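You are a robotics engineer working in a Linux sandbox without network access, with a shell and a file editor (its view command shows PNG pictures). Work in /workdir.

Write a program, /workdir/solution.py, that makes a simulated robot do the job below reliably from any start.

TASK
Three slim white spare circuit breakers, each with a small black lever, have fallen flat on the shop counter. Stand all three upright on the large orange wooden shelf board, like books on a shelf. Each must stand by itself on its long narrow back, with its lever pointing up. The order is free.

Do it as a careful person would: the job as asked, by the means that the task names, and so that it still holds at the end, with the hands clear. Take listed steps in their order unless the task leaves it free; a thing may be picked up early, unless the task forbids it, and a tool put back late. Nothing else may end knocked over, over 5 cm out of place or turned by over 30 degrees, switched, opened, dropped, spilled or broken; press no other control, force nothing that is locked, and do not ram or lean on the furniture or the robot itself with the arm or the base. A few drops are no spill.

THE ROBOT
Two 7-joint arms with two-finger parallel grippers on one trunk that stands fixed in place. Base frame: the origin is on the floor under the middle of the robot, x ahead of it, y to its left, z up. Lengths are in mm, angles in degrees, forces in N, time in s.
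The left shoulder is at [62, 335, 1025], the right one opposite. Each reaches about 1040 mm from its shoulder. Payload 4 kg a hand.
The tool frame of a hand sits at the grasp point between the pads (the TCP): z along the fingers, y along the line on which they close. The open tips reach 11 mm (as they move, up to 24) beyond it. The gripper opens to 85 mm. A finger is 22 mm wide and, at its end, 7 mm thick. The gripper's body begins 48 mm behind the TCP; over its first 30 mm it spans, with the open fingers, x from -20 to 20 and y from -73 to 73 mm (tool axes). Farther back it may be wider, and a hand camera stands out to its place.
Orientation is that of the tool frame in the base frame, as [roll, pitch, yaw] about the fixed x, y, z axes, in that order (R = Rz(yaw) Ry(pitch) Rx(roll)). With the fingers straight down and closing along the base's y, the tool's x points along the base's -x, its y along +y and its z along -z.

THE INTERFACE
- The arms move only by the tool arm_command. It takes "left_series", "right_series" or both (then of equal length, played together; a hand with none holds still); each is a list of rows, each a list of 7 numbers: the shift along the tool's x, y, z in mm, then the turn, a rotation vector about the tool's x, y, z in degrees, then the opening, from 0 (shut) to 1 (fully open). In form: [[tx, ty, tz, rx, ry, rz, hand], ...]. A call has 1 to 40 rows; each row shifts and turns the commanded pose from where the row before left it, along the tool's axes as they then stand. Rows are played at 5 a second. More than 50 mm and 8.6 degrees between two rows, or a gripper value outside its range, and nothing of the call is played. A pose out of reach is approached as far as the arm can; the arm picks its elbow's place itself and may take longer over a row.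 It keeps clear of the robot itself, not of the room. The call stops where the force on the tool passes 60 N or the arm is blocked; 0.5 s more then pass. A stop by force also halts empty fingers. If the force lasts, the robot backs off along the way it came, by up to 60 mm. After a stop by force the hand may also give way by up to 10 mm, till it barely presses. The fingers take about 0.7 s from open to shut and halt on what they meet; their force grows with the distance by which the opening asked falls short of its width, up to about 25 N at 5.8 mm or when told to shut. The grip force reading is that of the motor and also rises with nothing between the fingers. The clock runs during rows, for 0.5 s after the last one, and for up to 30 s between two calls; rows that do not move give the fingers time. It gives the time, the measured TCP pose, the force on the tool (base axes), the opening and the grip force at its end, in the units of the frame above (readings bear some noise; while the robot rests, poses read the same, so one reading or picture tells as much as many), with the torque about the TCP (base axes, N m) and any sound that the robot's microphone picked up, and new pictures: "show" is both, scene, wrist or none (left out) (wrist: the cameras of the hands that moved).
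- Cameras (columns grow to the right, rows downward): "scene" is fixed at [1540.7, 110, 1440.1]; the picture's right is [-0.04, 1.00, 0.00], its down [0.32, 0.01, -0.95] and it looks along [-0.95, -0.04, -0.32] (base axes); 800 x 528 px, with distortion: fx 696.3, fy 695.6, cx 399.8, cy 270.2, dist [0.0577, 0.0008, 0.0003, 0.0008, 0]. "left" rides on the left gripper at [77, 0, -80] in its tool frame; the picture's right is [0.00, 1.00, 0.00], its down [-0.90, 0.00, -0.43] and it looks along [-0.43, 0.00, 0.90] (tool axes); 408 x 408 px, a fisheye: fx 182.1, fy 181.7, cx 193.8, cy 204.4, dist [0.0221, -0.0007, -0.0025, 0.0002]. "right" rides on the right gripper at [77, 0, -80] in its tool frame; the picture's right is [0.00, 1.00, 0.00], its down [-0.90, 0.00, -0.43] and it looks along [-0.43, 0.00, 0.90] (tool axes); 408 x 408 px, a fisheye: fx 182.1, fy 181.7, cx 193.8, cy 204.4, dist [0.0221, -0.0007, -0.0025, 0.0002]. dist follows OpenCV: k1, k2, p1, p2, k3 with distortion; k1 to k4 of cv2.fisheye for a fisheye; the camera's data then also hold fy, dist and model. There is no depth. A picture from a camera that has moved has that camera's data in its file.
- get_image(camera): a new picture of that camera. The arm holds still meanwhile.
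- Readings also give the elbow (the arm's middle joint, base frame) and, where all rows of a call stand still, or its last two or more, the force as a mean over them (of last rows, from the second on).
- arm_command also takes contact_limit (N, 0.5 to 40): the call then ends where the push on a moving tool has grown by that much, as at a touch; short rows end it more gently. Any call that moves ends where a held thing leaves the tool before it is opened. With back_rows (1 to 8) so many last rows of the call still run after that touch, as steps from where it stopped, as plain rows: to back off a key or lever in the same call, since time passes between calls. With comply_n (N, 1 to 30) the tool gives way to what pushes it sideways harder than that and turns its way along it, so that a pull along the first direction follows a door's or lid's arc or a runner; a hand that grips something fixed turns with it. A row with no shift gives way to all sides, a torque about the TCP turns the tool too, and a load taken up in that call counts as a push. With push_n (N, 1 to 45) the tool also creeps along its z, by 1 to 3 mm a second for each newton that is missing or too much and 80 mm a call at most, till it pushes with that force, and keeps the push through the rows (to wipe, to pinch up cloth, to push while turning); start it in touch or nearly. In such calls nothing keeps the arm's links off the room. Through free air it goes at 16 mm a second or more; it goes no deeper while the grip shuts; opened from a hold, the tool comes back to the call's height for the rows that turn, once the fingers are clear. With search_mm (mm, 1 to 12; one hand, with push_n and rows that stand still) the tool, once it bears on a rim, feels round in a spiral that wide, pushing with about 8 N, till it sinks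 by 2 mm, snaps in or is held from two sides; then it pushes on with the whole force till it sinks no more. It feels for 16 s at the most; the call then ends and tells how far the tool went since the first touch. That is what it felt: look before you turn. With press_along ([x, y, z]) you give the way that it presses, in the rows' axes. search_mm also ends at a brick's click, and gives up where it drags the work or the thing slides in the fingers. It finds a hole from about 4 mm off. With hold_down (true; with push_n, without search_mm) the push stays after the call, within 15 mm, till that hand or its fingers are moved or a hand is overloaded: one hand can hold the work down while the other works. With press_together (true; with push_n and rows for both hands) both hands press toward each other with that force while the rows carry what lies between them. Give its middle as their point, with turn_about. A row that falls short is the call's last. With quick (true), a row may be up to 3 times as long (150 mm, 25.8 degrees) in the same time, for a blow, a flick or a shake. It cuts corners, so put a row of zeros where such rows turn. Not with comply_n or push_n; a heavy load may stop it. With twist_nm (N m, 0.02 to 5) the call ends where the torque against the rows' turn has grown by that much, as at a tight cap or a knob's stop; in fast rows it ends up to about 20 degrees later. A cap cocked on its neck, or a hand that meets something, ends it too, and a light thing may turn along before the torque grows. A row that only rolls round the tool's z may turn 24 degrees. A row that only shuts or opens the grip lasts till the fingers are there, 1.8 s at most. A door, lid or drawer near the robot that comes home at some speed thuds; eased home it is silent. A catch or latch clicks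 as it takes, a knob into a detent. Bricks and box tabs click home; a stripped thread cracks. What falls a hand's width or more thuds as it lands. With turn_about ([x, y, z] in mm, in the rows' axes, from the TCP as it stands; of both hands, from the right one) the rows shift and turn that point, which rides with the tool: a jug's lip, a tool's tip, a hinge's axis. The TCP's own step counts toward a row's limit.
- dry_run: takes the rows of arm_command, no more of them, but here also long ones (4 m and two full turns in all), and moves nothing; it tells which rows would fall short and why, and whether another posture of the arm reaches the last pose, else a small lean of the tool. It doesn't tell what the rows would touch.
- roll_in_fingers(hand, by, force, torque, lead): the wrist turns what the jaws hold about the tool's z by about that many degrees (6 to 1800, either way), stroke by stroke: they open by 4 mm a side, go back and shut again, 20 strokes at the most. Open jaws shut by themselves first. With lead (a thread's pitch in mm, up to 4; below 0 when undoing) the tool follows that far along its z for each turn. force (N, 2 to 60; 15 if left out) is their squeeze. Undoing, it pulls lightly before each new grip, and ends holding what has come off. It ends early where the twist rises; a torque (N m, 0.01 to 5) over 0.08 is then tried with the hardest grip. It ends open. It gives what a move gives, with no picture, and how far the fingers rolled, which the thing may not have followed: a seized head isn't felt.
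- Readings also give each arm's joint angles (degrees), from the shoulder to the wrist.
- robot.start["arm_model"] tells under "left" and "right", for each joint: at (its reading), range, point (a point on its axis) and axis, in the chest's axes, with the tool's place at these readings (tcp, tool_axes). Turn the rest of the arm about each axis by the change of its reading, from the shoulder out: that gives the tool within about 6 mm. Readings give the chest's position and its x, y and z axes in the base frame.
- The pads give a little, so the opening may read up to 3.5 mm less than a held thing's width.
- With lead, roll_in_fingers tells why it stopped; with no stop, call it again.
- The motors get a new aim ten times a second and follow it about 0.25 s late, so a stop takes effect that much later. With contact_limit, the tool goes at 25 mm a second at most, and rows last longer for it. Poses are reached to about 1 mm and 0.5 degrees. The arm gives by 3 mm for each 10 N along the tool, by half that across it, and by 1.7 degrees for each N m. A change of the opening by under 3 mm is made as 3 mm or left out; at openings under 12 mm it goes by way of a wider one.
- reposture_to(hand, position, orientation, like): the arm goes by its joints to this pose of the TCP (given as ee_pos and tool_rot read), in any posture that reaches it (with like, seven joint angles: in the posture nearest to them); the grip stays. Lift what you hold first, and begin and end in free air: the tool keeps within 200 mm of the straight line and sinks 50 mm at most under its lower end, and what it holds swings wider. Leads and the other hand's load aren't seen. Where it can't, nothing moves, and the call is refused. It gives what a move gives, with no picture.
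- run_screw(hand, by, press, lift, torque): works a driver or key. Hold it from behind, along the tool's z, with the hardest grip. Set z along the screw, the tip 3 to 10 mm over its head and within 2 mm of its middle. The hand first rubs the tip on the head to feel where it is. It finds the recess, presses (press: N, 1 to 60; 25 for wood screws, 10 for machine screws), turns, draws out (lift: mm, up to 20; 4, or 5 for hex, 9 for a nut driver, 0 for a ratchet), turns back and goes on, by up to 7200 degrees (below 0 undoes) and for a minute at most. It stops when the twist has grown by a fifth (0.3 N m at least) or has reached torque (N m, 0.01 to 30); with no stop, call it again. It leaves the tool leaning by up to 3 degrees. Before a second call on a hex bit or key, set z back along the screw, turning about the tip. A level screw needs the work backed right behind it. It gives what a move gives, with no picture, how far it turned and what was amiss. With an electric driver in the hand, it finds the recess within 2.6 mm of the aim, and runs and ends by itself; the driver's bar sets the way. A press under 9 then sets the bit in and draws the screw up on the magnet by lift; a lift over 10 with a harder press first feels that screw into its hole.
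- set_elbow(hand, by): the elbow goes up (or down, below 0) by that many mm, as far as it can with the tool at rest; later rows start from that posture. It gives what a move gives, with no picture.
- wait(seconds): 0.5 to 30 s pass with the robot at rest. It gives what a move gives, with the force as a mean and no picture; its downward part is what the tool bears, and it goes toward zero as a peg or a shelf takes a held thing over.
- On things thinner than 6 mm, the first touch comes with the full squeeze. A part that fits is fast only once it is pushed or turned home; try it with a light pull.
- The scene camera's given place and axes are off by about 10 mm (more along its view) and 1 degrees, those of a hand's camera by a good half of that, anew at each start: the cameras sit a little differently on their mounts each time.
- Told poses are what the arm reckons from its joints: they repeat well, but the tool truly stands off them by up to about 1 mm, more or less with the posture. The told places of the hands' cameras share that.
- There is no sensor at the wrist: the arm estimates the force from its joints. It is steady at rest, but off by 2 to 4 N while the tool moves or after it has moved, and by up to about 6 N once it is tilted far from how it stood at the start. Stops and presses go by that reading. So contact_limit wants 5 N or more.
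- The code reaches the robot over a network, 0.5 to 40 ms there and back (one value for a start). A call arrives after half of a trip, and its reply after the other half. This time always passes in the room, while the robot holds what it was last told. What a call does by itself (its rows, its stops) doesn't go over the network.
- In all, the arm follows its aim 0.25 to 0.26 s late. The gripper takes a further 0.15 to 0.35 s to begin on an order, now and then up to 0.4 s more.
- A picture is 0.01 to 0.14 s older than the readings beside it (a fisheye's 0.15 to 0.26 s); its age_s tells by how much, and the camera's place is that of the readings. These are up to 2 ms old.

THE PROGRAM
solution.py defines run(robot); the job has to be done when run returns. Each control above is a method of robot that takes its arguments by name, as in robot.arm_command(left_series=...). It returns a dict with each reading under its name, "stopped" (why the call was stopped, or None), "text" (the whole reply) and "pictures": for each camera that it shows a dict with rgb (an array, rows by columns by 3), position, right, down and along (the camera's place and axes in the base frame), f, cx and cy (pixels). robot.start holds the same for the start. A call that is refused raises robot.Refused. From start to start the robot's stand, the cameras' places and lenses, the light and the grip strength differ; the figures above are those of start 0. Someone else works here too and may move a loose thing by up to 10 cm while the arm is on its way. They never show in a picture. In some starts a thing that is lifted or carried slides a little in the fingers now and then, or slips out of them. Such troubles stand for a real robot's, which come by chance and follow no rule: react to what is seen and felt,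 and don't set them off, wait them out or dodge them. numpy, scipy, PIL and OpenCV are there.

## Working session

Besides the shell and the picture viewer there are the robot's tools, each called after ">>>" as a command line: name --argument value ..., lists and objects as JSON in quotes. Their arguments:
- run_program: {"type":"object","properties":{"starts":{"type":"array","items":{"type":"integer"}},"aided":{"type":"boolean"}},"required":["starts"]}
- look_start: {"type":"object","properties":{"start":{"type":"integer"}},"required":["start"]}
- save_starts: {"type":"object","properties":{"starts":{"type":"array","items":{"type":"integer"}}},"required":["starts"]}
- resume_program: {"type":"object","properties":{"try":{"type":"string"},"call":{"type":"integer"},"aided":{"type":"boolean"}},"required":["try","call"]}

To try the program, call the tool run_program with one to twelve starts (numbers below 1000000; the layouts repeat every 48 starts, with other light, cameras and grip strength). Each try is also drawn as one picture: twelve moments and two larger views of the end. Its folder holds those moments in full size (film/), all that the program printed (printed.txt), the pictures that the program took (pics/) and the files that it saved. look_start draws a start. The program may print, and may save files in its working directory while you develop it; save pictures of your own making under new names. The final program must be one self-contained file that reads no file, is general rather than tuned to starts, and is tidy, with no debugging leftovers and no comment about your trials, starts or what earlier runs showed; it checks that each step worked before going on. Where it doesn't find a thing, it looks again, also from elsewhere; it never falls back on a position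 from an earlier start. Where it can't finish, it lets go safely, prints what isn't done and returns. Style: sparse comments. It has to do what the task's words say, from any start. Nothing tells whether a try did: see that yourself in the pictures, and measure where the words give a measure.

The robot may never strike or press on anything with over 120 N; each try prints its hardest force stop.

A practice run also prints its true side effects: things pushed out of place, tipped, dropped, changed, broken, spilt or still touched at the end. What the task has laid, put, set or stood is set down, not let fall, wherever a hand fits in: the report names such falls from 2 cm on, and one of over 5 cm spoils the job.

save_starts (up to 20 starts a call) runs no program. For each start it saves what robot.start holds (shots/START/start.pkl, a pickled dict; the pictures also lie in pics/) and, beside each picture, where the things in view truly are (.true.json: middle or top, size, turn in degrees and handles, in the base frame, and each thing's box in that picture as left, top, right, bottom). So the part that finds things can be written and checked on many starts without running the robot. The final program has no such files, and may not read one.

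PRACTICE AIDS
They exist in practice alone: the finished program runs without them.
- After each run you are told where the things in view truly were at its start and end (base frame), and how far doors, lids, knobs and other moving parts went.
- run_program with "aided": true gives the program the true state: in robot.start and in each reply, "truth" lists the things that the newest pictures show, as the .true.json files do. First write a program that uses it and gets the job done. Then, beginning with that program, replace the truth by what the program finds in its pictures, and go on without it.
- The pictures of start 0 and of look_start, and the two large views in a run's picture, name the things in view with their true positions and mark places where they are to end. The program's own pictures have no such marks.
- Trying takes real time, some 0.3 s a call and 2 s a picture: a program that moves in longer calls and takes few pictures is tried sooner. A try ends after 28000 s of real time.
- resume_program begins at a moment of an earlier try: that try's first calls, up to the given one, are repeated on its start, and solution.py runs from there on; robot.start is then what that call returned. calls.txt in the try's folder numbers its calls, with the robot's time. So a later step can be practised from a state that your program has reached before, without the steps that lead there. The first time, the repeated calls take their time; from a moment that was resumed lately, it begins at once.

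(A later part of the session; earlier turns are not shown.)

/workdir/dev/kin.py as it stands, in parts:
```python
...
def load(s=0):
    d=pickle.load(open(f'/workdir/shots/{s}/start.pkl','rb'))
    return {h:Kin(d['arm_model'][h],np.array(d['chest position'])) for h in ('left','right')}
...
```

>>> run_program --starts '[0,2,3,4,5,6,8,21]' --aided true

```text
start 0: the program ran to its end; ended at 146 s after 99 calls; force stops 0; side effects: none; picture: runs/007_start0/film.png
truly, at the start (base frame, mm): spare breaker middle [850.0, -106.0, 1069.0], turned -90.0 degrees; veneered shelf board middle [798.0, 305.0, 1084.0], turned -130.0 degrees; spare breaker middle [800.0, -246.0, 1069.0], turned -90.0 degrees; spare breaker middle [650.0, -286.0, 1069.0], turned -90.0 degrees; drill bit middle [598.0, 123.0, 1063.0], turned -160.0 degrees; screw case middle [564.0, -47.0, 1074.0], turned -130.0 degrees; drill bit middle [661.0, 75.0, 1063.0], turned -130.0 degrees; bit pack middle [693.0, -56.0, 1065.0], turned -125.0 degrees
truly, at the end (base frame, mm): spare breaker middle [703.0, 190.0, 1128.0], turned 50.0 degrees; veneered shelf board middle [798.0, 305.0, 1084.0], turned -130.0 degrees; spare breaker middle [728.0, 221.0, 1128.0], turned 50.0 degrees; spare breaker middle [753.0, 251.0, 1128.0], turned 50.0 degrees; screw case middle [564.0, -47.0, 1074.0], turned -130.0 degrees; bit pack middle [693.0, -56.0, 1065.0], turned -125.0 degrees; drill bit middle [661.0, 75.0, 1063.0], turned -130.0 degrees; drill bit middle [598.0, 123.0, 1063.0], turned -160.0 degrees; screw bag middle [589.0, 532.0, 1080.0], turned -125.0 degrees
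truly, parts that move: first bar clamp release slides from 0 (shut) to 5 (open) mm: -0 at the start, -0 to -0 on the way, -0 at the end
0, 1088.0] 139.0 90 [1079.0, 1098.0]
113.3 carry [ 689.5 -257.1 1103. ] err [-0.3 -0.4  0.2] 0.3 q [ 65  42  84  86 -35  44 -10] w 65.1 25.4 F [0.4, 0.4, -1.4] 
     carryH [680.0, -257.0, 1088.0] -35.0 90 [1079.0, 1097.0]
115.8 set [ 691.  -256.8 1083.3] err [ 1.2 -0.1  3.5] 0.2 q [ 65  43  82  88 -36  41 -10] w 65.1 24.6 F [-0.2, 1.3, 1.4] stopped in row 8 (right hand): touch's line, as far along as the tool got
116.9 open [ 691.  -256.8 1083.3] err [0. 0. 0.] 0.0 q [ 65  43  82  88 -36  41 -10] w 85.3 0.1 F [0.2, 1.3, 1.4] 
118.0 up [ 689.3 -257.  1143.1] err [-0.5 -0.3  0.3] 0.4 q [ 64  40  85  80 -32  51 -12] w 85.3 0.0 F [0.3, 0.5, 0.1] 
     afterH [681.0, -256.0, 1069.0] -115.0 90 [1060.0, 1078.0]
121.6 hoverN [ 668.1 -284.3 1131.6] err [ 0.6  0.7 -0.4] 0.3 q [ 15  43  66  52 -70 106 -90] w 85.3 0.1 F [-0.5, 0.1, -0.6] 
     hoverN [681.0, -256.0, 1069.0] -115.0 90 [1060.0, 1078.0]
123.0 narrow [ 668.3 -284.8 1131.6] err [ 0.2 -0.5  0. ] 0.2 q [ 15  43  66  52 -70 106 -90] w 62.4 0.1 F [-0.7, -0.3, -0.7] 
125.3 down [ 667.2 -285.2 1086.9] err [-0.3 -0.2 -0.1] 0.1 q [ 18  44  66  60 -70 101 -84] w 62.4 0.0 F [-0.3, -1.3, -0.5] 
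126.9 close [ 667.5 -285.3 1087.7] err [ 0.  -0.3  0.7] 0.2 q [ 18  44  66  61 -70 101 -84] w 44.0 24.5 F [0.1, -0.8, 1.8] 
     gripN [681.0, -256.0, 1069.0] 60.0 90 [1060.0, 1078.0]
128.4 lift [ 667.7 -284.9 1116.6] err [ 0.2  0.1 -0.4] 0.3 q [ 16  43  66  56 -69 103 -88] w 44.0 24.3 F [1.2, -0.8, -1.5] 
     liftN [682.0, -256.0, 1098.0] -106.0 90 [1089.0, 1107.0]
137.3 carry [ 690.4  174.9 1172.7] err [ 0.4 -1.4  0.7] 0.3 q [ 60  41  56  66 -82  48  60] w 44.0 24.3 F [0.0, -1.5, -2.0] 
     carryN [702.0, 189.0, 1140.0] 50.0 1 [1104.0, 1177.0]
140.0 set [ 690.1  175.9 1160.3] err [ 0.1 -0.4  5.3] 0.4 q [ 60  42  57  68 -85  46  63] w 44.0 24.2 F [-0.1, -0.1, 0.0] stopped in row 9 (right hand): touch's line, as far along as the tool got
     setN [703.0, 190.0, 1128.0] 50.0 0 [1092.0, 1164.0]
141.2 open [ 690.3  176.7 1160.2] err [ 0.2  0.8 -0.1] 0.0 q [ 60  42  57  68 -85  46  63] w 70.5 0.1 F [0.4, -0.3, -0.6] 
143.2 back [ 662.2  144.5 1205.4] err [-0.3  1.   0.2] 0.6 q [ 63  35  59  70 -78  49  61] w 85.3 0.0 F [0.6, -1.9, 0.3] 
     afterN [703.0, 190.0, 1128.0] 50.0 0 [1092.0, 1164.0]
145.5 survey [ 619.8  -50.4 1278.4] err [-0.2 -0.4 -1.6] 0.3 q [ 56  30  74  48 -49  87  24] w 85.3 0.0 F [0.4, 0.0, -0.8] 
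     end [703.0, 190.0, 1128.0] 50.0 0 [1092.0, 1164.0]
     end [703.0, 190.0, 1128.0] 50.0 0 [1092.0, 1164.0]

start 2: the program ran to its end; ended at 187 s after 145 calls; force stops 0; side effects: none; picture: runs/007_start2/film.png
truly, at the start (base frame, mm): spare breaker middle [800.0, -156.0, 1069.0], turned -90.0 degrees; veneered shelf board middle [748.0, 255.0, 1084.0], turned -130.0 degrees; spare breaker middle [750.0, -296.0, 1069.0], turned -90.0 degrees; spare breaker middle [600.0, -336.0, 1069.0], turned -90.0 degrees; drill bit middle [548.0, 73.0, 1063.0], turned -160.0 degrees; screw case middle [514.0, -97.0, 1074.0], turned -130.0 degrees; drill bit middle [611.0, 25.0, 1063.0], turned -130.0 degrees; bit pack middle [642.0, -106.0, 1065.0], turned -125.0 degrees
truly, at the end (base frame, mm): spare breaker middle [800.0, -156.0, 1069.0], turned -90.0 degrees; veneered shelf board middle [748.0, 255.0, 1084.0], turned -130.0 degrees; spare breaker middle [664.0, 154.0, 1101.0], turned 69.0 degrees; spare breaker middle [710.0, 209.0, 1101.0], turned 64.0 degrees; bit pack middle [642.0, -106.0, 1065.0], turned -125.0 degrees; drill bit middle [611.0, 25.0, 1063.0], turned -130.0 degrees; screw case middle [514.0, -97.0, 1074.0], turned -130.0 degrees; drill bit middle [548.0, 73.0, 1063.0], turned -160.0 degrees; screw bag middle [539.0, 482.0, 1080.0], turned -125.0 degrees; wall plug bag middle [683.0, 485.0, 1107.0], turned -130.0 degrees
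truly, parts that move: first bar clamp release slides from 0 (shut) to 5 (open) mm: -0 at the start, -0 to -0 on the way, -0 at the end
0, 1088.0] 106.0 91 [1078.0, 1097.0]
159.2 carry [ 640.1 -307.7 1103.2] err [ 0.3 -1.   0.4] 0.3 q [ 71  35  88  98 -32  37  -4] w 64.7 23.9 F [1.5, -1.1, -1.1] 
     carryH [630.0, -307.0, 1088.0] 20.0 90 [1079.0, 1097.0]
161.5 set [ 640.7 -306.4 1084.4] err [0.9 0.3 4.6] 0.2 q [ 70  36  87 100 -34  35  -3] w 64.7 24.0 F [-0.1, -3.4, 0.7] stopped in row 8 (right hand): touch's line, as far along as the tool got
162.6 open [ 640.7 -306.4 1084.4] err [0. 0. 0.] 0.0 q [ 70  36  87 100 -34  35  -3] w 85.3 0.2 F [0.2, -3.6, -0.3] 
163.7 up [ 639.7 -307.3 1142.8] err [-0.1 -0.6 -0. ] 0.2 q [ 72  34  92  93 -30  44  -6] w 85.3 0.0 F [1.6, -1.2, -1.9] 
     afterH [630.0, -306.0, 1069.0] -115.0 90 [1060.0, 1078.0]
167.4 hoverN [ 616.5 -335.2 1131.6] err [ 0.  -0.2 -0.4] 0.5 q [ 14  38  67  62 -64 106 -80] w 85.3 0.0 F [0.7, 0.6, 0.0] 
     hoverN [630.0, -306.0, 1069.0] -115.0 90 [1060.0, 1078.0]
168.5 narrow [ 616.6 -335.  1131.5] err [ 0.1  0.2 -0.1] 0.0 q [ 14  38  67  62 -64 106 -80] w 62.4 0.1 F [0.5, 0.6, -0.1] 
170.8 down [ 616.4 -333.7 1087.4] err [-0.1  1.3  0.4] 0.1 q [ 17  38  66  70 -64 100 -75] w 62.4 0.0 F [1.0, -0.2, 1.1] 
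172.4 close [ 616.4 -335.7 1086.9] err [-0.1 -0.7 -0.1] 0.2 q [ 16  38  66  71 -64 100 -75] w 43.9 24.1 F [0.7, 0.7, -0.2] 
     gripN [630.0, -306.0, 1069.0] -108.0 90 [1060.0, 1078.0]
173.7 lift [ 616.5 -335.2 1117.4] err [ 0.  -0.2  0.4] 0.2 q [ 15  37  66  66 -63 103 -78] w 43.9 24.3 F [1.5, 0.2, -3.0] 
     liftN [630.0, -305.0, 1100.0] 112.0 90 [1090.0, 1109.0]
181.7 carry [ 640.   126.6 1170.7] err [-0.   0.3 -1.3] 0.3 q [ 61  29  49  82 -79  40  71] w 43.9 24.2 F [1.6, -0.8, -2.6] 
     carryN [647.0, 135.0, 1130.0] 50.0 18 [1093.0, 1168.0]
183.1 set [ 640.3  125.7 1169.5] err [ 0.3 -0.6 14.5] 0.2 q [ 61  29  48  82 -79  40  71] w 43.9 23.5 F [2.4, -1.0, 0.0] stopped in row 5 (right hand): touch's line, as far along as the tool got
     setN [647.0, 134.0, 1129.0] 50.0 18 [1092.0, 1166.0]
184.5 open [ 640.1  125.9 1169.2] err [-0.2  0.2 -0.3] 0.0 q [ 61  29  48  82 -79  40  71] w 70.5 0.1 F [2.2, -0.7, -0.6] 
185.6 back [ 611.9   93.9 1213.8] err [-0.4  1.2 -0.4] 0.5 q [ 65  22  52  84 -69  41  65] w 85.3 0.1 F [2.4, 0.1, -0.9] 
     afterN [664.0, 154.0, 1101.0] 69.0 90 [1092.0, 1110.0]
187.4 survey [ 620.6  -50.5 1280.6] err [ 0.6 -0.5  0.6] 0.2 q [ 55  29  70  47 -46  86  23] w 85.3 0.1 F [1.3, -0.2, 0.4] 
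     end [664.0, 154.0, 1101.0] 69.0 90 [1092.0, 1110.0]
     end [664.0, 154.0, 1101.0] 69.0 90 [1092.0, 1110.0]

start 3: the program ran to its end; ended at 138 s after 99 calls; force stops 0; side effects: none; picture: runs/007_start3/film.png
truly, at the start (base frame, mm): spare breaker middle [800.0, -106.0, 1069.0], turned -90.0 degrees; veneered shelf board middle [748.0, 305.0, 1084.0], turned -130.0 degrees; spare breaker middle [750.0, -246.0, 1069.0], turned -90.0 degrees; spare breaker middle [600.0, -286.0, 1069.0], turned -90.0 degrees; drill bit middle [548.0, 123.0, 1063.0], turned -160.0 degrees; screw case middle [514.0, -47.0, 1074.0], turned -130.0 degrees; drill bit middle [611.0, 75.0, 1063.0], turned -130.0 degrees; bit pack middle [643.0, -56.0, 1065.0], turned -125.0 degrees; wire coil middle [545.0, -525.0, 1085.0], turned -70.0 degrees
truly, at the end (base frame, mm): spare breaker middle [644.0, 194.0, 1128.0], turned 51.0 degrees; veneered shelf board middle [748.0, 306.0, 1084.0], turned -130.0 degrees; spare breaker middle [676.0, 223.0, 1128.0], turned 50.0 degrees; spare breaker middle [702.0, 254.0, 1128.0], turned 50.0 degrees; bit pack middle [643.0, -56.0, 1065.0], turned -125.0 degrees; screw case middle [514.0, -47.0, 1074.0], turned -130.0 degrees; drill bit middle [611.0, 75.0, 1063.0], turned -130.0 degrees; drill bit middle [548.0, 123.0, 1063.0], turned -160.0 degrees; screw bag middle [539.0, 532.0, 1080.0], turned -125.0 degrees; wall plug bag middle [683.0, 535.0, 1107.0], turned -130.0 degrees
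truly, parts that move: first bar clamp release slides from 0 (shut) to 5 (open) mm: -0 at the start, -0 to -0 on the way, -0 at the end
 49   0] w 65.4 41.9 F [2.9, -1.0, -2.5] 
     liftH [800.0, -104.0, 1088.0] 176.0 90 [1078.0, 1097.0]
108.9 carry [ 639.6 -257.1 1101.5] err [-0.2 -0.4 -1.3] 0.8 q [ 75  37  88  96 -30  40 -11] w 65.4 42.3 F [1.5, 0.0, -0.6] 
     carryH [630.0, -255.0, 1087.0] 96.0 91 [1078.0, 1097.0]
111.4 set [ 640.8 -256.9 1083.1] err [ 1.  -0.2  3.3] 0.6 q [ 74  39  87  97 -31  38 -12] w 65.4 42.4 F [1.5, -0.6, -1.0] stopped in row 8 (right hand): touch's line, as far along as the tool got
112.7 open [ 640.8 -256.9 1083. ] err [ 0.   0.  -0.1] 0.0 q [ 74  39  87  97 -31  38 -12] w 85.1 0.1 F [1.8, -0.7, -1.3] 
113.7 up [ 639.3 -256.8 1142.8] err [-0.5 -0.1 -0. ] 0.1 q [ 75  36  91  90 -27  47 -14] w 85.1 0.0 F [2.8, -0.4, -1.6] 
     afterH [632.0, -255.0, 1069.0] -114.0 90 [1060.0, 1078.0]
117.2 hoverN [ 618.8 -283.9 1131.4] err [-0.2  0.3 -0.6] 0.5 q [ 22  38  70  64 -66 105 -83] w 85.1 0.1 F [0.7, -0.7, -3.4] 
     hoverN [632.0, -255.0, 1069.0] -114.0 90 [1060.0, 1078.0]
118.6 narrow [ 618.8 -284.4 1132.5] err [ 0.  -0.5  1.1] 0.5 q [ 22  37  70  64 -65 104 -83] w 61.9 0.0 F [1.0, -1.1, -3.6] 
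121.0 down [ 619.2 -283.4 1086.7] err [ 0.2  0.8 -0.3] 0.3 q [ 24  39  69  72 -65  99 -78] w 61.9 0.0 F [1.1, 0.4, -3.8] 
122.3 close [ 618.7 -283.9 1087. ] err [-0.3  0.3  0. ] 0.4 q [ 23  39  69  72 -65  99 -78] w 44.1 42.8 F [0.8, -0.5, -4.0] 
     gripN [631.0, -254.0, 1069.0] -42.0 90 [1060.0, 1078.0]
123.7 lift [ 619.3 -285.3 1117.8] err [ 0.3 -1.1  0.8] 0.2 q [ 22  37  69  67 -64 102 -81] w 44.1 43.0 F [-0.5, 0.7, -4.3] 
     liftN [632.0, -255.0, 1100.0] -38.0 90 [1090.0, 1109.0]
131.6 carry [ 641.2  176.7 1170. ] err [ 1.2  0.4 -2. ] 0.3 q [ 66  35  54  75 -79  42  63] w 44.1 42.2 F [0.0, -0.6, -3.7] 
     carryN [650.0, 193.0, 1139.0] 51.0 1 [1102.0, 1176.0]
133.8 set [ 639.   176.4 1158.8] err [-1.   0.1  3.8] 0.5 q [ 66  35  53  78 -81  39  67] w 44.1 42.3 F [0.6, 0.1, 0.8] 
     setN [649.0, 192.0, 1128.0] 51.0 0 [1092.0, 1164.0]
135.2 open [ 639.4  176.2 1155.7] err [ 0.4 -0.2 -3.1] 0.5 q [ 66  35  53  78 -82  39  67] w 69.9 0.1 F [0.6, -0.7, -1.9] 
136.3 back [ 611.   143.  1200.5] err [-0.6 -0.  -0.2] 0.1 q [ 70  28  56  81 -74  41  63] w 85.1 0.2 F [0.5, -0.8, -4.2] 
     afterN [644.0, 194.0, 1128.0] 51.0 0 [1092.0, 1164.0]
138.3 survey [ 619.1  -49.3 1280.3] err [-0.9  0.7  0.3] 0.4 q [ 56  29  71  48 -46  86  24] w 85.1 0.1 F [2.5, 0.6, -3.3] 
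     end [644.0, 194.0, 1128.0] 51.0 0 [1092.0, 1164.0]
     end [644.0, 194.0, 1128.0] 51.0 0 [1092.0, 1164.0]

start 4: the program ran to its end; ended at 143 s after 97 calls; force stops 0; side effects: none; picture: runs/007_start4/film.png
truly, at the start (base frame, mm): spare breaker middle [850.0, -106.0, 1069.0], turned -90.0 degrees; veneered shelf board middle [798.0, 305.0, 1084.0], turned -130.0 degrees; spare breaker middle [800.0, -246.0, 1069.0], turned -90.0 degrees; spare breaker middle [650.0, -286.0, 1069.0], turned -90.0 degrees; drill bit middle [598.0, 123.0, 1063.0], turned -160.0 degrees; screw case middle [564.0, -47.0, 1074.0], turned -130.0 degrees; drill bit middle [661.0, 75.0, 1063.0], turned -130.0 degrees; bit pack middle [693.0, -56.0, 1065.0], turned -125.0 degrees
truly, at the end (base frame, mm): spare breaker middle [700.0, 190.0, 1128.0], turned 50.0 degrees; veneered shelf board middle [798.0, 305.0, 1084.0], turned -130.0 degrees; spare breaker middle [727.0, 222.0, 1128.0], turned 50.0 degrees; spare breaker middle [753.0, 251.0, 1128.0], turned 50.0 degrees; screw case middle [564.0, -47.0, 1074.0], turned -130.0 degrees; bit pack middle [693.0, -56.0, 1065.0], turned -125.0 degrees; drill bit middle [661.0, 75.0, 1063.0], turned -130.0 degrees; drill bit middle [598.0, 123.0, 1063.0], turned -160.0 degrees; screw bag middle [589.0, 532.0, 1080.0], turned -125.0 degrees
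truly, parts that move: first bar clamp release slides from 0 (shut) to 5 (open) mm: -0 at the start, -0 to -0 on the way, -0 at the end
50.0, -105.0, 1088.0] 160.0 90 [1078.0, 1097.0]
111.2 carry [ 690.2 -257.4 1103.6] err [ 0.4 -0.7  0.8] 0.2 q [ 65  43  85  86 -36  45  -9] w 65.4 42.6 F [1.0, -0.1, 0.0] 
     carryH [681.0, -257.0, 1089.0] 160.0 90 [1080.0, 1099.0]
113.7 set [ 689.6 -256.3 1083.4] err [-0.2  0.4  3.6] 0.2 q [ 65  44  84  89 -37  42  -9] w 65.4 42.2 F [0.7, -0.5, 2.1] stopped in row 8 (right hand): touch's line, as far along as the tool got
114.8 open [ 689.6 -256.3 1083.4] err [0. 0. 0.] 0.0 q [ 65  44  84  89 -37  42  -9] w 85.1 0.0 F [0.9, -0.4, 1.5] 
116.5 up [ 690.8 -256.4 1141.5] err [ 1.   0.3 -1.3] 0.1 q [ 65  41  86  80 -33  51 -12] w 85.1 0.0 F [-2.2, -0.7, 1.9] 
     afterH [680.0, -256.0, 1069.0] -114.0 90 [1060.0, 1078.0]
120.0 hoverN [ 666.7 -284.6 1132.8] err [-0.3  0.6  0.8] 0.3 q [ 15  43  66  52 -70 106 -90] w 85.1 0.1 F [0.6, 0.8, 1.5] 
     hoverN [680.0, -256.0, 1069.0] -114.0 90 [1060.0, 1078.0]
121.4 narrow [ 666.6 -285.2 1132. ] err [-0.1 -0.6 -0.8] 0.1 q [ 15  43  66  52 -70 106 -90] w 61.9 0.0 F [0.8, 1.2, 2.0] 
123.7 down [ 666.6 -285.4 1087.2] err [-0.4 -0.2  0.2] 0.3 q [ 17  44  65  60 -69 101 -83] w 61.9 0.0 F [-0.6, 0.4, 3.4] 
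125.5 close [ 667.9 -285.  1086.4] err [ 0.9  0.2 -0.6] 0.3 q [ 17  44  65  60 -69 101 -84] w 44.1 42.7 F [0.4, 0.5, 2.5] 
     gripN [681.0, -256.0, 1069.0] -126.0 90 [1060.0, 1078.0]
126.8 lift [ 666.9 -285.6 1117.6] err [-0.1 -0.4  0.6] 0.3 q [ 15  42  64  55 -69 104 -88] w 44.1 42.5 F [0.6, 1.6, -0.1] 
     liftN [680.0, -256.0, 1101.0] 29.0 90 [1091.0, 1110.0]
134.8 carry [ 687.7  176.3 1172.1] err [-2.3 -0.   0.1] 0.4 q [ 59  40  54  66 -81  46  61] w 44.1 42.7 F [-0.4, -1.4, 2.5] 
     carryN [699.0, 190.0, 1140.0] 51.0 0 [1104.0, 1176.0]
137.7 set [ 689.5  176.7 1160.1] err [-0.5  0.4  5.1] 0.4 q [ 59  41  53  68 -83  44  63] w 44.1 42.3 F [1.2, 0.1, 3.8] stopped in row 9 (right hand): touch's line, as far along as the tool got
     setN [701.0, 190.0, 1128.0] 50.0 0 [1092.0, 1164.0]
139.0 open [ 689.5  176.7 1159.8] err [ 0.   0.  -0.3] 0.6 q [ 59  41  53  67 -82  45  62] w 69.9 0.0 F [1.5, 0.4, 3.1] 
140.2 back [ 661.6  142.9 1204.7] err [-0.1 -0.6 -0.1] 0.1 q [ 62  34  56  71 -76  47  60] w 85.1 0.0 F [2.2, 0.6, 1.9] 
     afterN [700.0, 190.0, 1128.0] 50.0 0 [1092.0, 1164.0]
142.6 survey [ 621.   -50.1 1280.1] err [ 1.  -0.1  0.1] 0.2 q [ 55  30  72  47 -48  87  24] w 85.1 0.0 F [-0.3, 0.5, 3.4] 
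     end [700.0, 190.0, 1128.0] 50.0 0 [1092.0, 1164.0]
     end [700.0, 190.0, 1128.0] 50.0 0 [1092.0, 1164.0]

start 5: the program ran to its end; ended at 140 s after 97 calls; force stops 0; side effects: none; picture: runs/007_start5/film.png
truly, at the start (base frame, mm): spare breaker middle [800.0, -56.0, 1069.0], turned -90.0 degrees; veneered shelf board middle [748.0, 355.0, 1084.0], turned -130.0 degrees; spare breaker middle [750.0, -196.0, 1069.0], turned -90.0 degrees; spare breaker middle [600.0, -236.0, 1069.0], turned -90.0 degrees; drill bit middle [548.0, 173.0, 1063.0], turned -160.0 degrees; screw case middle [514.0, 3.0, 1074.0], turned -130.0 degrees; drill bit middle [611.0, 125.0, 1063.0], turned -130.0 degrees; bit pack middle [643.0, -6.0, 1065.0], turned -125.0 degrees; wire coil middle [545.0, -475.0, 1085.0], turned -70.0 degrees
truly, at the end (base frame, mm): spare breaker middle [652.0, 240.0, 1128.0], turned 50.0 degrees; veneered shelf board middle [748.0, 356.0, 1084.0], turned -130.0 degrees; spare breaker middle [677.0, 270.0, 1128.0], turned 50.0 degrees; spare breaker middle [704.0, 301.0, 1128.0], turned 50.0 degrees; bit pack middle [643.0, -6.0, 1065.0], turned -125.0 degrees; screw case middle [514.0, 3.0, 1074.0], turned -130.0 degrees; drill bit middle [611.0, 125.0, 1063.0], turned -130.0 degrees; drill bit middle [548.0, 173.0, 1063.0], turned -160.0 degrees; screw bag middle [539.0, 582.0, 1080.0], turned -125.0 degrees; wall plug bag middle [683.0, 585.0, 1107.0], turned -130.0 degrees; plywood offcut middle [746.0, 367.0, 1068.0], turned -132.0 degrees
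truly, parts that move: first bar clamp release slides from 0 (shut) to 5 (open) mm: -0 at the start, -0 to -0 on the way, -0 at the end
3 q [ 47  48  53  51 -29  50 -11] w 64.8 34.9 F [0.3, 2.9, 0.3] 
     liftH [799.0, -57.0, 1089.0] -138.0 90 [1079.0, 1098.0]
110.2 carry [ 638.5 -206.4 1102.2] err [-1.3  0.3 -0.6] 0.2 q [ 76  36  80  91 -15  42 -30] w 64.8 35.1 F [2.2, 2.8, 1.9] 
     carryH [628.0, -206.0, 1089.0] -155.0 90 [1079.0, 1098.0]
112.3 set [ 641.2 -206.9 1082.6] err [ 1.4 -0.2  2.8] 0.3 q [ 76  37  79  93 -17  38 -28] w 64.8 35.1 F [1.4, 2.5, 5.7] 
114.0 open [ 641.1 -207.  1082.5] err [-0.1 -0.1 -0.1] 0.1 q [ 76  37  79  94 -17  38 -28] w 85.1 0.0 F [0.5, 2.7, 2.8] 
115.1 up [ 639.1 -206.  1140.7] err [-0.7  0.7 -2.1] 0.2 q [ 76  34  82  85 -14  48 -29] w 85.1 0.1 F [3.0, 2.7, 1.3] 
     afterH [631.0, -206.0, 1069.0] -115.0 90 [1060.0, 1078.0]
118.8 hoverN [ 618.  -235.9 1131.3] err [ 0.5 -0.9 -0.7] 0.4 q [ 28  35  66  67 -62  98 -89] w 85.1 0.1 F [-0.4, 2.2, 2.9] 
     hoverN [631.0, -206.0, 1069.0] -115.0 90 [1060.0, 1078.0]
120.0 narrow [ 617.4 -235.1 1131.8] err [-0.6  0.8  0.5] 0.1 q [ 28  35  66  67 -62  98 -89] w 62.1 0.1 F [-0.1, 2.1, 2.4] 
122.4 down [ 617.6 -234.7 1086. ] err [ 0.1  0.3 -1. ] 0.3 q [ 29  36  65  75 -62  92 -84] w 62.1 0.0 F [0.9, 2.0, 3.6] 
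123.6 close [ 617.7 -235.5 1088.6] err [ 0.2 -0.5  1.6] 0.4 q [ 29  36  65  74 -61  93 -84] w 44.0 34.5 F [0.8, 2.1, 4.6] 
     gripN [631.0, -206.0, 1069.0] 62.0 90 [1060.0, 1078.0]
124.9 lift [ 617.2 -235.2 1116.1] err [-0.3 -0.2 -0.9] 0.3 q [ 28  35  66  70 -62  96 -87] w 44.0 35.1 F [0.6, 1.0, 0.3] 
     liftN [631.0, -206.0, 1097.0] 86.0 90 [1087.0, 1106.0]
132.8 carry [ 642.4  226.2 1170.1] err [ 2.4 -0.1 -1.9] 0.6 q [ 65  38  48  68 -70  37  52] w 44.0 34.4 F [1.3, 3.5, -0.8] 
     carryN [654.0, 240.0, 1136.0] 50.0 1 [1100.0, 1172.0]
135.1 set [ 640.8  225.9 1161.6] err [ 0.8 -0.4  6.6] 0.7 q [ 64  38  46  70 -73  35  56] w 44.0 34.5 F [2.9, 3.8, 1.0] stopped in row 8 (right hand): touch's line, as far along as the tool got
     setN [653.0, 240.0, 1128.0] 50.0 0 [1092.0, 1164.0]
136.2 open [ 640.9  225.9 1161.5] err [ 0.1  0.  -0.1] 0.7 q [ 64  38  46  69 -72  36  55] w 70.4 0.1 F [3.3, 3.7, 0.4] 
137.4 back [ 613.3  193.1 1207.1] err [0.2 0.4 0.6] 0.0 q [ 67  31  49  73 -66  38  52] w 85.1 0.1 F [2.0, 1.9, 0.8] 
     afterN [652.0, 240.0, 1128.0] 50.0 0 [1092.0, 1164.0]
139.9 survey [ 619.9  -49.9 1279.7] err [-0.1  0.1 -0.3] 0.1 q [ 54  28  65  47 -42  85  22] w 85.1 0.0 F [0.5, 0.9, 2.4] 
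     end [652.0, 240.0, 1128.0] 50.0 0 [1092.0, 1164.0]
     end [652.0, 240.0, 1128.0] 50.0 0 [1092.0, 1164.0]

start 6: the program ran to its end; ended at 219 s after 163 calls; force stops 0; side effects: none; picture: runs/007_start6/film.png
truly, at the start (base frame, mm): spare breaker middle [800.0, -156.0, 1069.0], turned -90.0 degrees; veneered shelf board middle [748.0, 255.0, 1084.0], turned -130.0 degrees; spare breaker middle [750.0, -296.0, 1069.0], turned -90.0 degrees; spare breaker middle [600.0, -336.0, 1069.0], turned -90.0 degrees; drill bit middle [548.0, 73.0, 1063.0], turned -160.0 degrees; screw case middle [514.0, -97.0, 1074.0], turned -130.0 degrees; drill bit middle [611.0, 25.0, 1063.0], turned -130.0 degrees; bit pack middle [642.0, -106.0, 1065.0], turned -125.0 degrees
truly, at the end (base frame, mm): spare breaker middle [749.0, -205.0, 1069.0], turned -83.0 degrees; veneered shelf board middle [748.0, 255.0, 1084.0], turned -130.0 degrees; spare breaker middle [680.0, 174.0, 1128.0], turned 50.0 degrees; spare breaker middle [702.0, 199.0, 1128.0], turned 50.0 degrees; bit pack middle [642.0, -106.0, 1065.0], turned -125.0 degrees; drill bit middle [611.0, 25.0, 1063.0], turned -130.0 degrees; screw case middle [514.0, -97.0, 1074.0], turned -130.0 degrees; drill bit middle [548.0, 73.0, 1063.0], turned -160.0 degrees; screw bag middle [539.0, 482.0, 1080.0], turned -125.0 degrees; wall plug bag middle [683.0, 485.0, 1107.0], turned -130.0 degrees; first bar clamp release middle [626.0, 602.0, 1072.0], slid to -0.0 (shut 0.0, open 5.0); carpenter pencil middle [500.0, 685.0, 1063.0], turned -102.0 degrees; first bar clamp jaw middle [613.0, 641.0, 1072.0], slid to 0.0 (shut -44.0, open 130.0)
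truly, parts that move: first bar clamp release slides from 0 (shut) to 5 (open) mm: -0 at the start, -0 to -0 on the way, -0 at the end; first bar clamp jaw slides from -44 (shut) to 130 (open) mm: 0 at the start, 0 to 0 on the way, 0 at the end
1 down [ 656.5 -296.4 1082.4] err [-0.3  0.3 -0.4] 0.2 q [ 68  42  90  97 -44  40   2] w 85.2 0.0 F [-1.2, 0.5, 1.1] 
194.8 close [ 657.5 -296.6 1082.6] err [ 0.7  0.1 -0.2] 0.0 q [ 68  42  90  97 -44  40   2] w 65.1 25.5 F [-1.3, 1.4, 0.0] 
195.9 lift [ 656.3 -296.4 1103.7] err [-0.5  0.3  0.9] 0.0 q [ 69  41  92  94 -42  43   1] w 65.1 26.3 F [-1.5, 0.6, -1.7] 
     liftH [647.0, -295.0, 1090.0] 41.0 90 [1081.0, 1099.0]
196.7 carry [ 639.7 -306.4 1102. ] err [-0.1  0.3 -0.8] 0.1 q [ 71  39  94  98 -41  41   3] w 65.1 25.9 F [-1.4, 1.6, 0.0] 
     carryH [630.0, -305.0, 1088.0] 36.0 90 [1079.0, 1097.0]
198.9 set [ 640.8 -306.8 1082.6] err [ 1.  -0.1  2.8] 0.1 q [ 70  40  91 100 -42  38   4] w 65.1 25.6 F [-1.7, 1.0, 3.6] 
200.0 open [ 640.4 -306.8 1080. ] err [-0.4  0.  -2.6] 0.5 q [ 70  40  91 101 -43  38   3] w 85.2 0.0 F [-1.6, 2.0, -1.1] 
201.1 up [ 639.5 -307.2 1143. ] err [-0.3 -0.5  0.2] 0.1 q [ 72  38  97  93 -38  47   1] w 85.2 0.0 F [-0.6, 1.7, -1.2] 
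     afterH [631.0, -306.0, 1069.0] -117.0 90 [1060.0, 1078.0]
205.0 hoverN [ 616.7 -335.1 1132. ] err [ 0.2 -0.6  0. ] 0.3 q [ 16  38  69  64 -65 106 -81] w 85.2 0.1 F [-0.1, -0.5, -1.2] 
     hoverN [631.0, -306.0, 1069.0] -117.0 90 [1060.0, 1078.0]
206.4 narrow [ 616.7 -334.9 1131.9] err [ 0.   0.2 -0.1] 0.0 q [ 16  38  69  64 -65 106 -81] w 62.4 0.1 F [-0.3, -0.4, -1.1] 
208.7 down [ 617.  -333.3 1087.1] err [0.5 1.2 0.1] 0.4 q [ 18  38  68  72 -64 100 -75] w 62.4 0.0 F [-2.5, -1.8, 0.4] 
209.9 close [ 616.8 -335.1 1087.2] err [ 0.3 -0.6  0.2] 0.4 q [ 18  39  68  72 -64 100 -76] w 44.1 24.1 F [-1.9, -1.3, 0.1] 
     gripN [632.0, -306.0, 1069.0] 113.0 90 [1060.0, 1078.0]
211.3 lift [ 616.1 -333.8 1116.3] err [-0.4  0.7 -0.7] 0.4 q [ 17  38  69  67 -65 104 -79] w 44.1 25.2 F [-2.9, -1.6, -2.6] 
     liftN [630.0, -305.0, 1098.0] 75.0 90 [1089.0, 1108.0]
214.1 carry [ 709.8 -195.5 1151.6] err [  69.8 -321.8  -20.4] 114.6 q [ 22  40  59  56 -72  91 -40] w 33.6 0.0 F [-5.2, -1.8, -0.9] stopped in row 12 (right hand): the held thing left the tool; the commanded pose is now the measured one
     lost [749.0, -205.0, 1069.0] -83.0 90 [1060.0, 1078.0]
215.5  [ 708.9 -195.8 1211.9] err [-0.9 -0.3  0.3] 0.1 q [ 16  39  57  43 -73  97 -50] w 85.2 0.1 F [-4.0, -0.5, 0.0] 
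219.0 survey [ 620.6  -49.9 1279.1] err [ 0.6  0.1 -0.9] 0.2 q [ 53  28  63  48 -41  84  22] w 85.2 0.0 F [-2.3, -0.7, -1.7] 
     end [680.0, 174.0, 1128.0] 50.0 0 [1092.0, 1164.0]
     end [680.0, 174.0, 1128.0] 50.0 0 [1092.0, 1164.0]

start 8: the program ran to its end; ended at 198 s after 151 calls; force stops 0; side effects: none; picture: runs/007_start8/film.png
truly, at the start (base frame, mm): spare breaker middle [850.0, -106.0, 1069.0], turned -90.0 degrees; veneered shelf board middle [798.0, 305.0, 1084.0], turned -130.0 degrees; spare breaker middle [800.0, -246.0, 1069.0], turned -90.0 degrees; spare breaker middle [650.0, -286.0, 1069.0], turned -90.0 degrees; screw case middle [564.0, -47.0, 1074.0], turned -130.0 degrees; drill bit middle [598.0, 123.0, 1063.0], turned -160.0 degrees; drill bit middle [661.0, 75.0, 1063.0], turned -130.0 degrees; bit pack middle [693.0, -56.0, 1065.0], turned -125.0 degrees
truly, at the end (base frame, mm): spare breaker middle [852.0, -105.0, 1069.0], turned -29.0 degrees; veneered shelf board middle [798.0, 305.0, 1084.0], turned -130.0 degrees; spare breaker middle [752.0, 252.0, 1128.0], turned 50.0 degrees; spare breaker middle [799.0, -143.0, 1079.0], turned 42.0 degrees; screw case middle [564.0, -47.0, 1074.0], turned -130.0 degrees; bit pack middle [693.0, -56.0, 1065.0], turned -125.0 degrees; drill bit middle [661.0, 75.0, 1063.0], turned -130.0 degrees; drill bit middle [598.0, 123.0, 1063.0], turned -160.0 degrees; screw bag middle [589.0, 532.0, 1080.0], turned -125.0 degrees
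truly, parts that move: first bar clamp release slides from 0 (shut) to 5 (open) mm: -0 at the start, -0 to -0 on the way, -0 at the end
 8] w 0.0 24.1 F [-1.1, 0.5, -2.1] 
     lost [799.0, -143.0, 1079.0] 42.0 102 [1055.0, 1102.0]
179.6  [ 689.5 -256.9 1153.8] err [-0.6 -0.3  0.1] 0.2 q [ 62  58 112  79 -63  70   5] w 85.0 0.1 F [0.1, -0.4, -1.2] 
181.4 survey [ 580.4 -220.  1280.4] err [0.4 0.  0.4] 0.2 q [ 54  35 103  50 -54 105  16] w 85.0 0.1 F [1.0, 1.2, -0.5] 
     survey1 [799.0, -143.0, 1079.0] 42.0 102 [1055.0, 1102.0]
185.3 hoverH [ 820.6 -102.1 1140.8] err [-17.8  -6.9   8. ] 4.0 q [  6  61  63   2 -97  90  45] w 85.0 0.0 F [0.1, 0.7, 2.2]  right hand out of reach, approached as far as the arm can: row 11 (row 11: joint 4 at its end (1 is at the shoulder); short by 21.0 mm and 4.0 degrees)
     hoverH [799.0, -143.0, 1079.0] 42.0 102 [1055.0, 1102.0]
186.4 hoverH [ 818.8 -102.8 1140.2] err [43.6 35.7 -2.6] 73.7 q [  5  61  63   2 -97  90  46] w 85.0 0.2 F [0.7, -0.6, 1.5]  right hand out of reach, approached as far as the arm can: row 1 (row 1: joint 4 at its end (1 is at the shoulder); short by 3.0 mm and 5.0 degrees)
     hoverH [799.0, -143.0, 1079.0] 42.0 102 [1055.0, 1102.0]
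187.5 down [ 816.9 -103.2 1138.6] err [26.7 35.3 45.8] 72.6 q [  5  61  63   1 -97  90  47] w 85.0 0.0 F [-0.4, -1.0, 3.1]  right hand out of reach, approached as far as the arm can: row 1 (row 1: joint 4 at its end (1 is at the shoulder); short by 3.0 mm and 5.0 degrees)
189.0 close [ 815.2 -103.5 1137.3] err [25.  35.  44.5] 71.9 q [  5  61  63   1 -97  91  48] w 0.0 25.8 F [0.5, -0.9, 1.2]  right hand out of reach, approached as far as the arm can: row 1 (row 1: joint 4 at its end (1 is at the shoulder); short by 3.0 mm and 5.0 degrees)
189.9 lift [ 814.2 -104.6 1136.5] err [24.  33.9 23.7] 71.4 q [  5  62  63   1 -97  91  48] w 0.0 26.5 F [-3.0, -2.5, 1.1]  right hand out of reach, approached as far as the arm can: row 1 (row 1: joint 4 at its end (1 is at the shoulder); short by 3.0 mm and 5.0 degrees)
     liftH [799.0, -143.0, 1079.0] 42.0 102 [1055.0, 1102.0]
194.8 carry [ 690.3 -256.8 1103.3] err [ 0.5 -0.1  0.5] 0.3 q [ 64  61 109  86 -66  64   8] w 0.0 26.5 F [0.3, 1.7, -0.3] 
     lost [799.0, -143.0, 1079.0] 42.0 102 [1055.0, 1102.0]
195.8  [ 690.  -256.3 1153.7] err [-0.3  0.5  0.4] 0.2 q [ 62  57 112  79 -63  69   5] w 73.3 0.1 F [-1.2, 0.7, -2.4] 
198.3 survey [ 619.   -50.1 1279.6] err [-1.  -0.1 -0.4] 0.3 q [ 58  36  93  47 -65  94  28] w 84.6 0.1 F [0.5, -0.3, -2.8] 
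     end [799.0, -143.0, 1079.0] 42.0 102 [1055.0, 1102.0]
     end [799.0, -143.0, 1079.0] 42.0 102 [1055.0, 1102.0]

start 21: the program ran to its end; ended at 139 s after 95 calls; force stops 0; side effects: none; picture: runs/007_start21/film.png
truly, at the start (base frame, mm): spare breaker middle [800.0, -56.0, 1069.0], turned -90.0 degrees; veneered shelf board middle [748.0, 355.0, 1084.0], turned -130.0 degrees; spare breaker middle [750.0, -196.0, 1069.0], turned -90.0 degrees; spare breaker middle [600.0, -236.0, 1069.0], turned -90.0 degrees; screw case middle [514.0, 3.0, 1074.0], turned -130.0 degrees; drill bit middle [548.0, 173.0, 1063.0], turned -160.0 degrees; drill bit middle [611.0, 125.0, 1063.0], turned -130.0 degrees; bit pack middle [643.0, -6.0, 1065.0], turned -125.0 degrees; wire coil middle [545.0, -475.0, 1085.0], turned -70.0 degrees
truly, at the end (base frame, mm): spare breaker middle [652.0, 241.0, 1128.0], turned 50.0 degrees; veneered shelf board middle [748.0, 355.0, 1084.0], turned -130.0 degrees; spare breaker middle [678.0, 271.0, 1128.0], turned 50.0 degrees; spare breaker middle [705.0, 303.0, 1128.0], turned 50.0 degrees; bit pack middle [643.0, -6.0, 1065.0], turned -125.0 degrees; screw case middle [514.0, 3.0, 1074.0], turned -130.0 degrees; drill bit middle [611.0, 125.0, 1063.0], turned -130.0 degrees; drill bit middle [548.0, 173.0, 1063.0], turned -160.0 degrees; screw bag middle [539.0, 582.0, 1080.0], turned -125.0 degrees; plywood offcut middle [746.0, 367.0, 1068.0], turned -132.0 degrees; wall plug bag middle [683.0, 585.0, 1107.0], turned -130.0 degrees
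truly, parts that move: first bar clamp release slides from 0 (shut) to 5 (open) mm: -0 at the start, -0 to -0 on the way, -0 at the end
1079.0, 1097.0]
109.2 carry [ 639.7 -207.2 1103.8] err [-0.1 -0.5  1. ] 0.4 q [ 77  40  86  90 -24  44 -22] w 65.1 23.4 F [-7.3, -0.7, -0.5] 
     carryH [630.0, -206.0, 1090.0] -137.0 89 [1080.0, 1099.0]
111.7 set [ 640.3 -207.2 1083.1] err [ 0.5 -0.5  3.3] 0.2 q [ 77  41  84  93 -25  41 -22] w 65.1 23.8 F [-7.4, -0.6, 1.0] stopped in row 8 (right hand): touch's line, as far along as the tool got
112.8 open [ 639.6 -206.7 1082.9] err [-0.7  0.5 -0.2] 0.0 q [ 77  41  84  93 -25  41 -22] w 85.2 0.1 F [-6.9, -0.9, 0.5] 
113.7 up [ 639.7 -206.3 1143. ] err [-0.1  0.4  0.2] 0.4 q [ 77  37  87  85 -22  50 -23] w 85.2 0.0 F [-8.2, -1.9, 0.2] 
     afterH [630.0, -206.0, 1069.0] -116.0 90 [1060.0, 1078.0]
117.4 hoverN [ 616.6 -235.  1131.5] err [ 0.6 -0.3 -0.5] 0.3 q [ 30  36  71  68 -64  99 -89] w 85.2 0.0 F [-0.8, -0.4, -2.0] 
     hoverN [630.0, -206.0, 1069.0] -116.0 90 [1060.0, 1078.0]
118.5 narrow [ 616.7 -235.2 1131.4] err [ 0.1 -0.2 -0.1] 0.0 q [ 30  36  71  68 -64  99 -89] w 62.4 0.1 F [-0.7, -0.5, -2.0] 
120.9 down [ 616.  -234.6 1086.7] err [ 0.   0.1 -0.3] 0.3 q [ 32  37  70  75 -64  94 -83] w 62.4 0.2 F [-1.6, -1.5, -1.3] 
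122.1 close [ 615.8 -235.  1087.9] err [-0.2 -0.3  0.9] 0.2 q [ 32  37  71  76 -64  94 -83] w 44.1 23.1 F [-1.6, -1.1, -1.1] 
     gripN [630.0, -206.0, 1069.0] 123.0 90 [1060.0, 1078.0]
123.5 lift [ 616.1 -235.  1117.8] err [ 0.1 -0.3  0.8] 0.2 q [ 31  36  70  71 -64  97 -87] w 44.1 23.4 F [-0.6, -1.3, -3.8] 
     liftN [631.0, -206.0, 1099.0] -89.0 90 [1090.0, 1108.0]
131.6 carry [ 639.2  226.2 1172.8] err [-0.8 -0.1  0.8] 0.5 q [ 68  40  56  68 -78  41  55] w 44.1 23.5 F [-1.5, -0.9, -6.1] 
     carryN [651.0, 241.0, 1141.0] 50.0 0 [1104.0, 1177.0]
134.2 set [ 640.   226.1 1160.4] err [-0.  -0.2  5.4] 0.4 q [ 68  40  54  70 -79  39  58] w 44.1 23.4 F [-1.1, 1.0, -3.9] stopped in row 9 (right hand): touch's line, as far along as the tool got
     setN [652.0, 241.0, 1128.0] 50.0 0 [1092.0, 1164.0]
135.5 open [ 640.   226.1 1160.3] err [ 0.   0.  -0.1] 0.5 q [ 68  40  55  70 -78  40  56] w 70.5 0.1 F [-1.1, 1.3, -4.5] 
136.6 back [ 611.5  192.6 1204.8] err [-0.7 -0.3 -0.5] 0.2 q [ 71  33  57  74 -72  41  55] w 85.2 0.0 F [0.0, 0.0, -5.3] 
     afterN [652.0, 241.0, 1128.0] 50.0 0 [1092.0, 1164.0]
139.0 survey [ 618.8  -49.8 1279.9] err [-1.2  0.2 -0.1] 0.2 q [ 56  30  73  48 -48  86  24] w 85.2 0.0 F [-3.6, -0.6, -1.8] 
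     end [652.0, 241.0, 1128.0] 50.0 0 [1092.0, 1164.0]
     end [652.0, 241.0, 1128.0] 50.0 0 [1092.0, 1164.0]
```

```bash
cd /workdir; for s in 2 6 8; do echo == $s; grep -E "liftH \[|carryH \[|carryN \[|liftN \[|lost|left the tool|afterN \[|w 0.0" runs/007_start$s/printed.txt | sed -E 's/ err .* w / w /; s/ F \[[^]]*\]//; s/; the commanded.*//; s/stopped in //; s/\.0//g; s/\(right hand\): the held thing //' | cut -c1-90 | head -32; done
```

```text
== 2
     liftH [630, -286, 1088] 126 90 [1079, 1097]
     carryH [629, -306, 1088] 67 90 [1079, 1097]
37 lift [ 616.9 -334.8 1117.2] w 33.3 0 row 4 left the tool
     liftN [629, -301, 1069] -113 90 [1060, 1078]
45.1 carry [ 692.1  187.7 1170.3] w 0 16.6 
     lost [800, -156, 1069] -90 90 [1060, 1078]
     liftH [629, -300, 1089] -122 90 [1080, 1098]
     carryH [631, -306, 1089] -50 90 [1080, 1098]
72 lift [ 616.4 -335.9 1117.1] w 33.5 0 row 4 left the tool
     liftN [626, -306, 1069] -118 90 [1060, 1078]
72.6 carry [ 622.1 -328.5 1118.5] w 0 19.1 row 1 left the tool
     lost [626, -306, 1069] -118 90 [1060, 1078]
     liftH [625, -305, 1088] 85 90 [1079, 1097]
     carryH [630, -305, 1087] 81 90 [1078, 1097]
99.3 lift [ 616.9 -335.7 1117. ] w 33.3 0.1 row 4 left the tool
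     liftN [626, -309, 1069] -116 90 [1060, 1078]
107.2 carry [ 691.5  187.7 1172.1] w 0 14.7 
     lost [800, -156, 1069] -90 90 [1060, 1078]
     liftH [627, -308, 1090] -128 90 [1081, 1099]
     carryH [630, -306, 1089] -113 90 [1080, 1098]
     liftN [630, -305, 1099] 39 90 [1089, 1108]
     carryN [678, 171, 1141] 50 1 [1104, 1178]
     afterN [678, 171, 1128] 50 0 [1092, 1164]
     liftH [749, -296, 1088] 106 91 [1078, 1097]
     carryH [630, -307, 1088] 20 90 [1079, 1097]
     liftN [630, -305, 1100] 112 90 [1090, 1109]
     carryN [647, 135, 1130] 50 18 [1093, 1168]
     afterN [664, 154, 1101] 69 90 [1092, 1110]
== 6
     liftH [600, -336, 1089] 76 90 [1080, 1098]
     carryH [630, -306, 1088] 76 90 [1079, 1097]
     liftN [631, -306, 1098] 122 90 [1088, 1107]
39.1 carry [ 665.5 -261.4 1135.1] w 18 2.1 row 7 left the tool
     lost [664, -267, 1069] -99 90 [1060, 1078]
     liftH [664, -267, 1089] 83 90 [1080, 1098]
     carryH [630, -305, 1089] 153 90 [1080, 1098]
     liftN [630, -305, 1099] -27 90 [1090, 1109]
     carryN [701, 199, 1141] 50 0 [1105, 1177]
     afterN [702, 199, 1128] 50 0 [1092, 1164]
     liftH [750, -296, 1088] -86 90 [1079, 1097]
     carryH [629, -306, 1088] 45 90 [1079, 1098]
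110 lift [ 616.7 -334.3 1117.8] w 33.3 0 row 4 left the tool
     liftN [630, -305, 1069] -115 90 [1060, 1078]
118 carry [ 666.5  156.2 1172.3] w 0 19.3 
     lost [702, 199, 1128] 50 0 [1092, 1164]
     liftH [630, -304, 1089] -105 89 [1080, 1099]
     carryH [630, -306, 1089] -107 89 [1079, 1098]
     liftN [629, -307, 1099] -93 90 [1090, 1109]
     carryN [677, 173, 1139] 50 4 [1103, 1176]
     afterN [680, 174, 1128] 50 0 [1092, 1164]
     liftH [800, -156, 1088] 172 90 [1079, 1098]
171.7 carry [ 752.1 -204.4 1102.6] w 0 16.2 row 5 left the tool
     lost [776, -187, 1069] -42 90 [1060, 1078]
     liftH [777, -188, 1090] -94 90 [1080, 1099]
185.5 carry [ 639.7 -306.4 1102.7] w 54.3 0.1 row 10 left the tool
     lost [647, -296, 1069] -115 90 [1060, 1078]
     liftH [647, -295, 1090] 41 90 [1081, 1099]
     carryH [630, -305, 1088] 36 90 [1079, 1097]
     liftN [630, -305, 1098] 75 90 [1089, 1108]
214.1 carry [ 709.8 -195.5 1151.6] w 33.6 0 row 12 left the tool
     lost [749, -205, 1069] -83 90 [1060, 1078]
== 8
     liftH [650, -285, 1089] -136 90 [1080, 1098]
     carryH [680, -255, 1090] 105 90 [1080, 1099]
     liftN [679, -254, 1098] 103 90 [1089, 1107]
38.6 carry [ 766.  -136.5 1153.4] w 17.6 1.5 row 13 left the tool
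     lost [799, -143, 1079] 42 102 [1055, 1102]
     liftH [800, -245, 1088] 144 90 [1079, 1097]
53.1 carry [ 689.4 -257.6 1103.4] w 42.9 1.5 row 7 left the tool
     lost [704, -254, 1069] -110 90 [1060, 1078]
     liftH [709, -243, 1088] 87 90 [1079, 1097]
     carryH [681, -256, 1090] -117 89 [1080, 1099]
     liftN [681, -254, 1099] -23 90 [1090, 1108]
     carryN [754, 253, 1134] 50 0 [1098, 1170]
     afterN [752, 252, 1128] 50 0 [1092, 1164]
102.7 close [ 810.2 -106.8 1139.6] w 0 24.9  right hand out of reach, approached as far as
103.7 lift [ 809.2 -107.7 1138.5] w 0 24.7  right hand out of reach, approached as far as 
     liftH [799, -143, 1079] 42 102 [1055, 1102]
108.7 carry [ 690.1 -256.1 1104.4] w 0 24.6 
     lost [799, -143, 1079] 42 102 [1055, 1102]
121 close [ 811.8 -108.4 1141.4] w 0 26.9  right hand out of reach, approached as far as t
121.9 lift [ 810.9 -108.4 1140.7] w 0 26.3  right hand out of reach, approached as far as 
     liftH [799, -143, 1079] 42 102 [1055, 1102]
126.8 carry [ 689.  -258.  1103.6] w 0 25.7 
     lost [799, -143, 1079] 42 102 [1055, 1102]
139.4 lift [ 810.5 -107.  1140.4] w 0 18.2  right hand out of reach, approached as far as 
     liftH [799, -143, 1079] 42 102 [1055, 1102]
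144.3 carry [ 690.2 -257.4 1103.5] w 0 19 
     lost [799, -143, 1079] 42 102 [1055, 1102]
155.2 lift [ 810.4 -107.6 1139.6] w 0 25.6  right hand out of reach, approached as far as 
     liftH [799, -143, 1079] 42 102 [1055, 1102]
160.3 carry [ 689.5 -256.8 1103.5] w 0 25.3 
     lost [799, -143, 1079] 42 102 [1055, 1102]
172.3 close [ 815.6 -105.8 1139.1] w 0 24.4  right hand out of reach, approached as far as
```

```bash
cd /workdir; cat > dev/sheet.py <<'EOF'
import pickle,numpy as np,cv2
rows=[]
for s in (2,5,8,21):
    L=pickle.load(open(f'runs/007_start{s}/log.pkl','rb'))
    row=[]
    for n,k in (('survey1',-1),('liftN',0),('carryN',-1),('afterN',-1)):
        e=[e for e in L if e['name']==n][k]; row.append(e['pic']['rgb'][30:380,4:404])
    rows.append(np.hstack(row))
cv2.imwrite('view/a.png',np.vstack(rows)[...,::-1])
EOF
python3 dev/sheet.py
```

```text
(no output)
```

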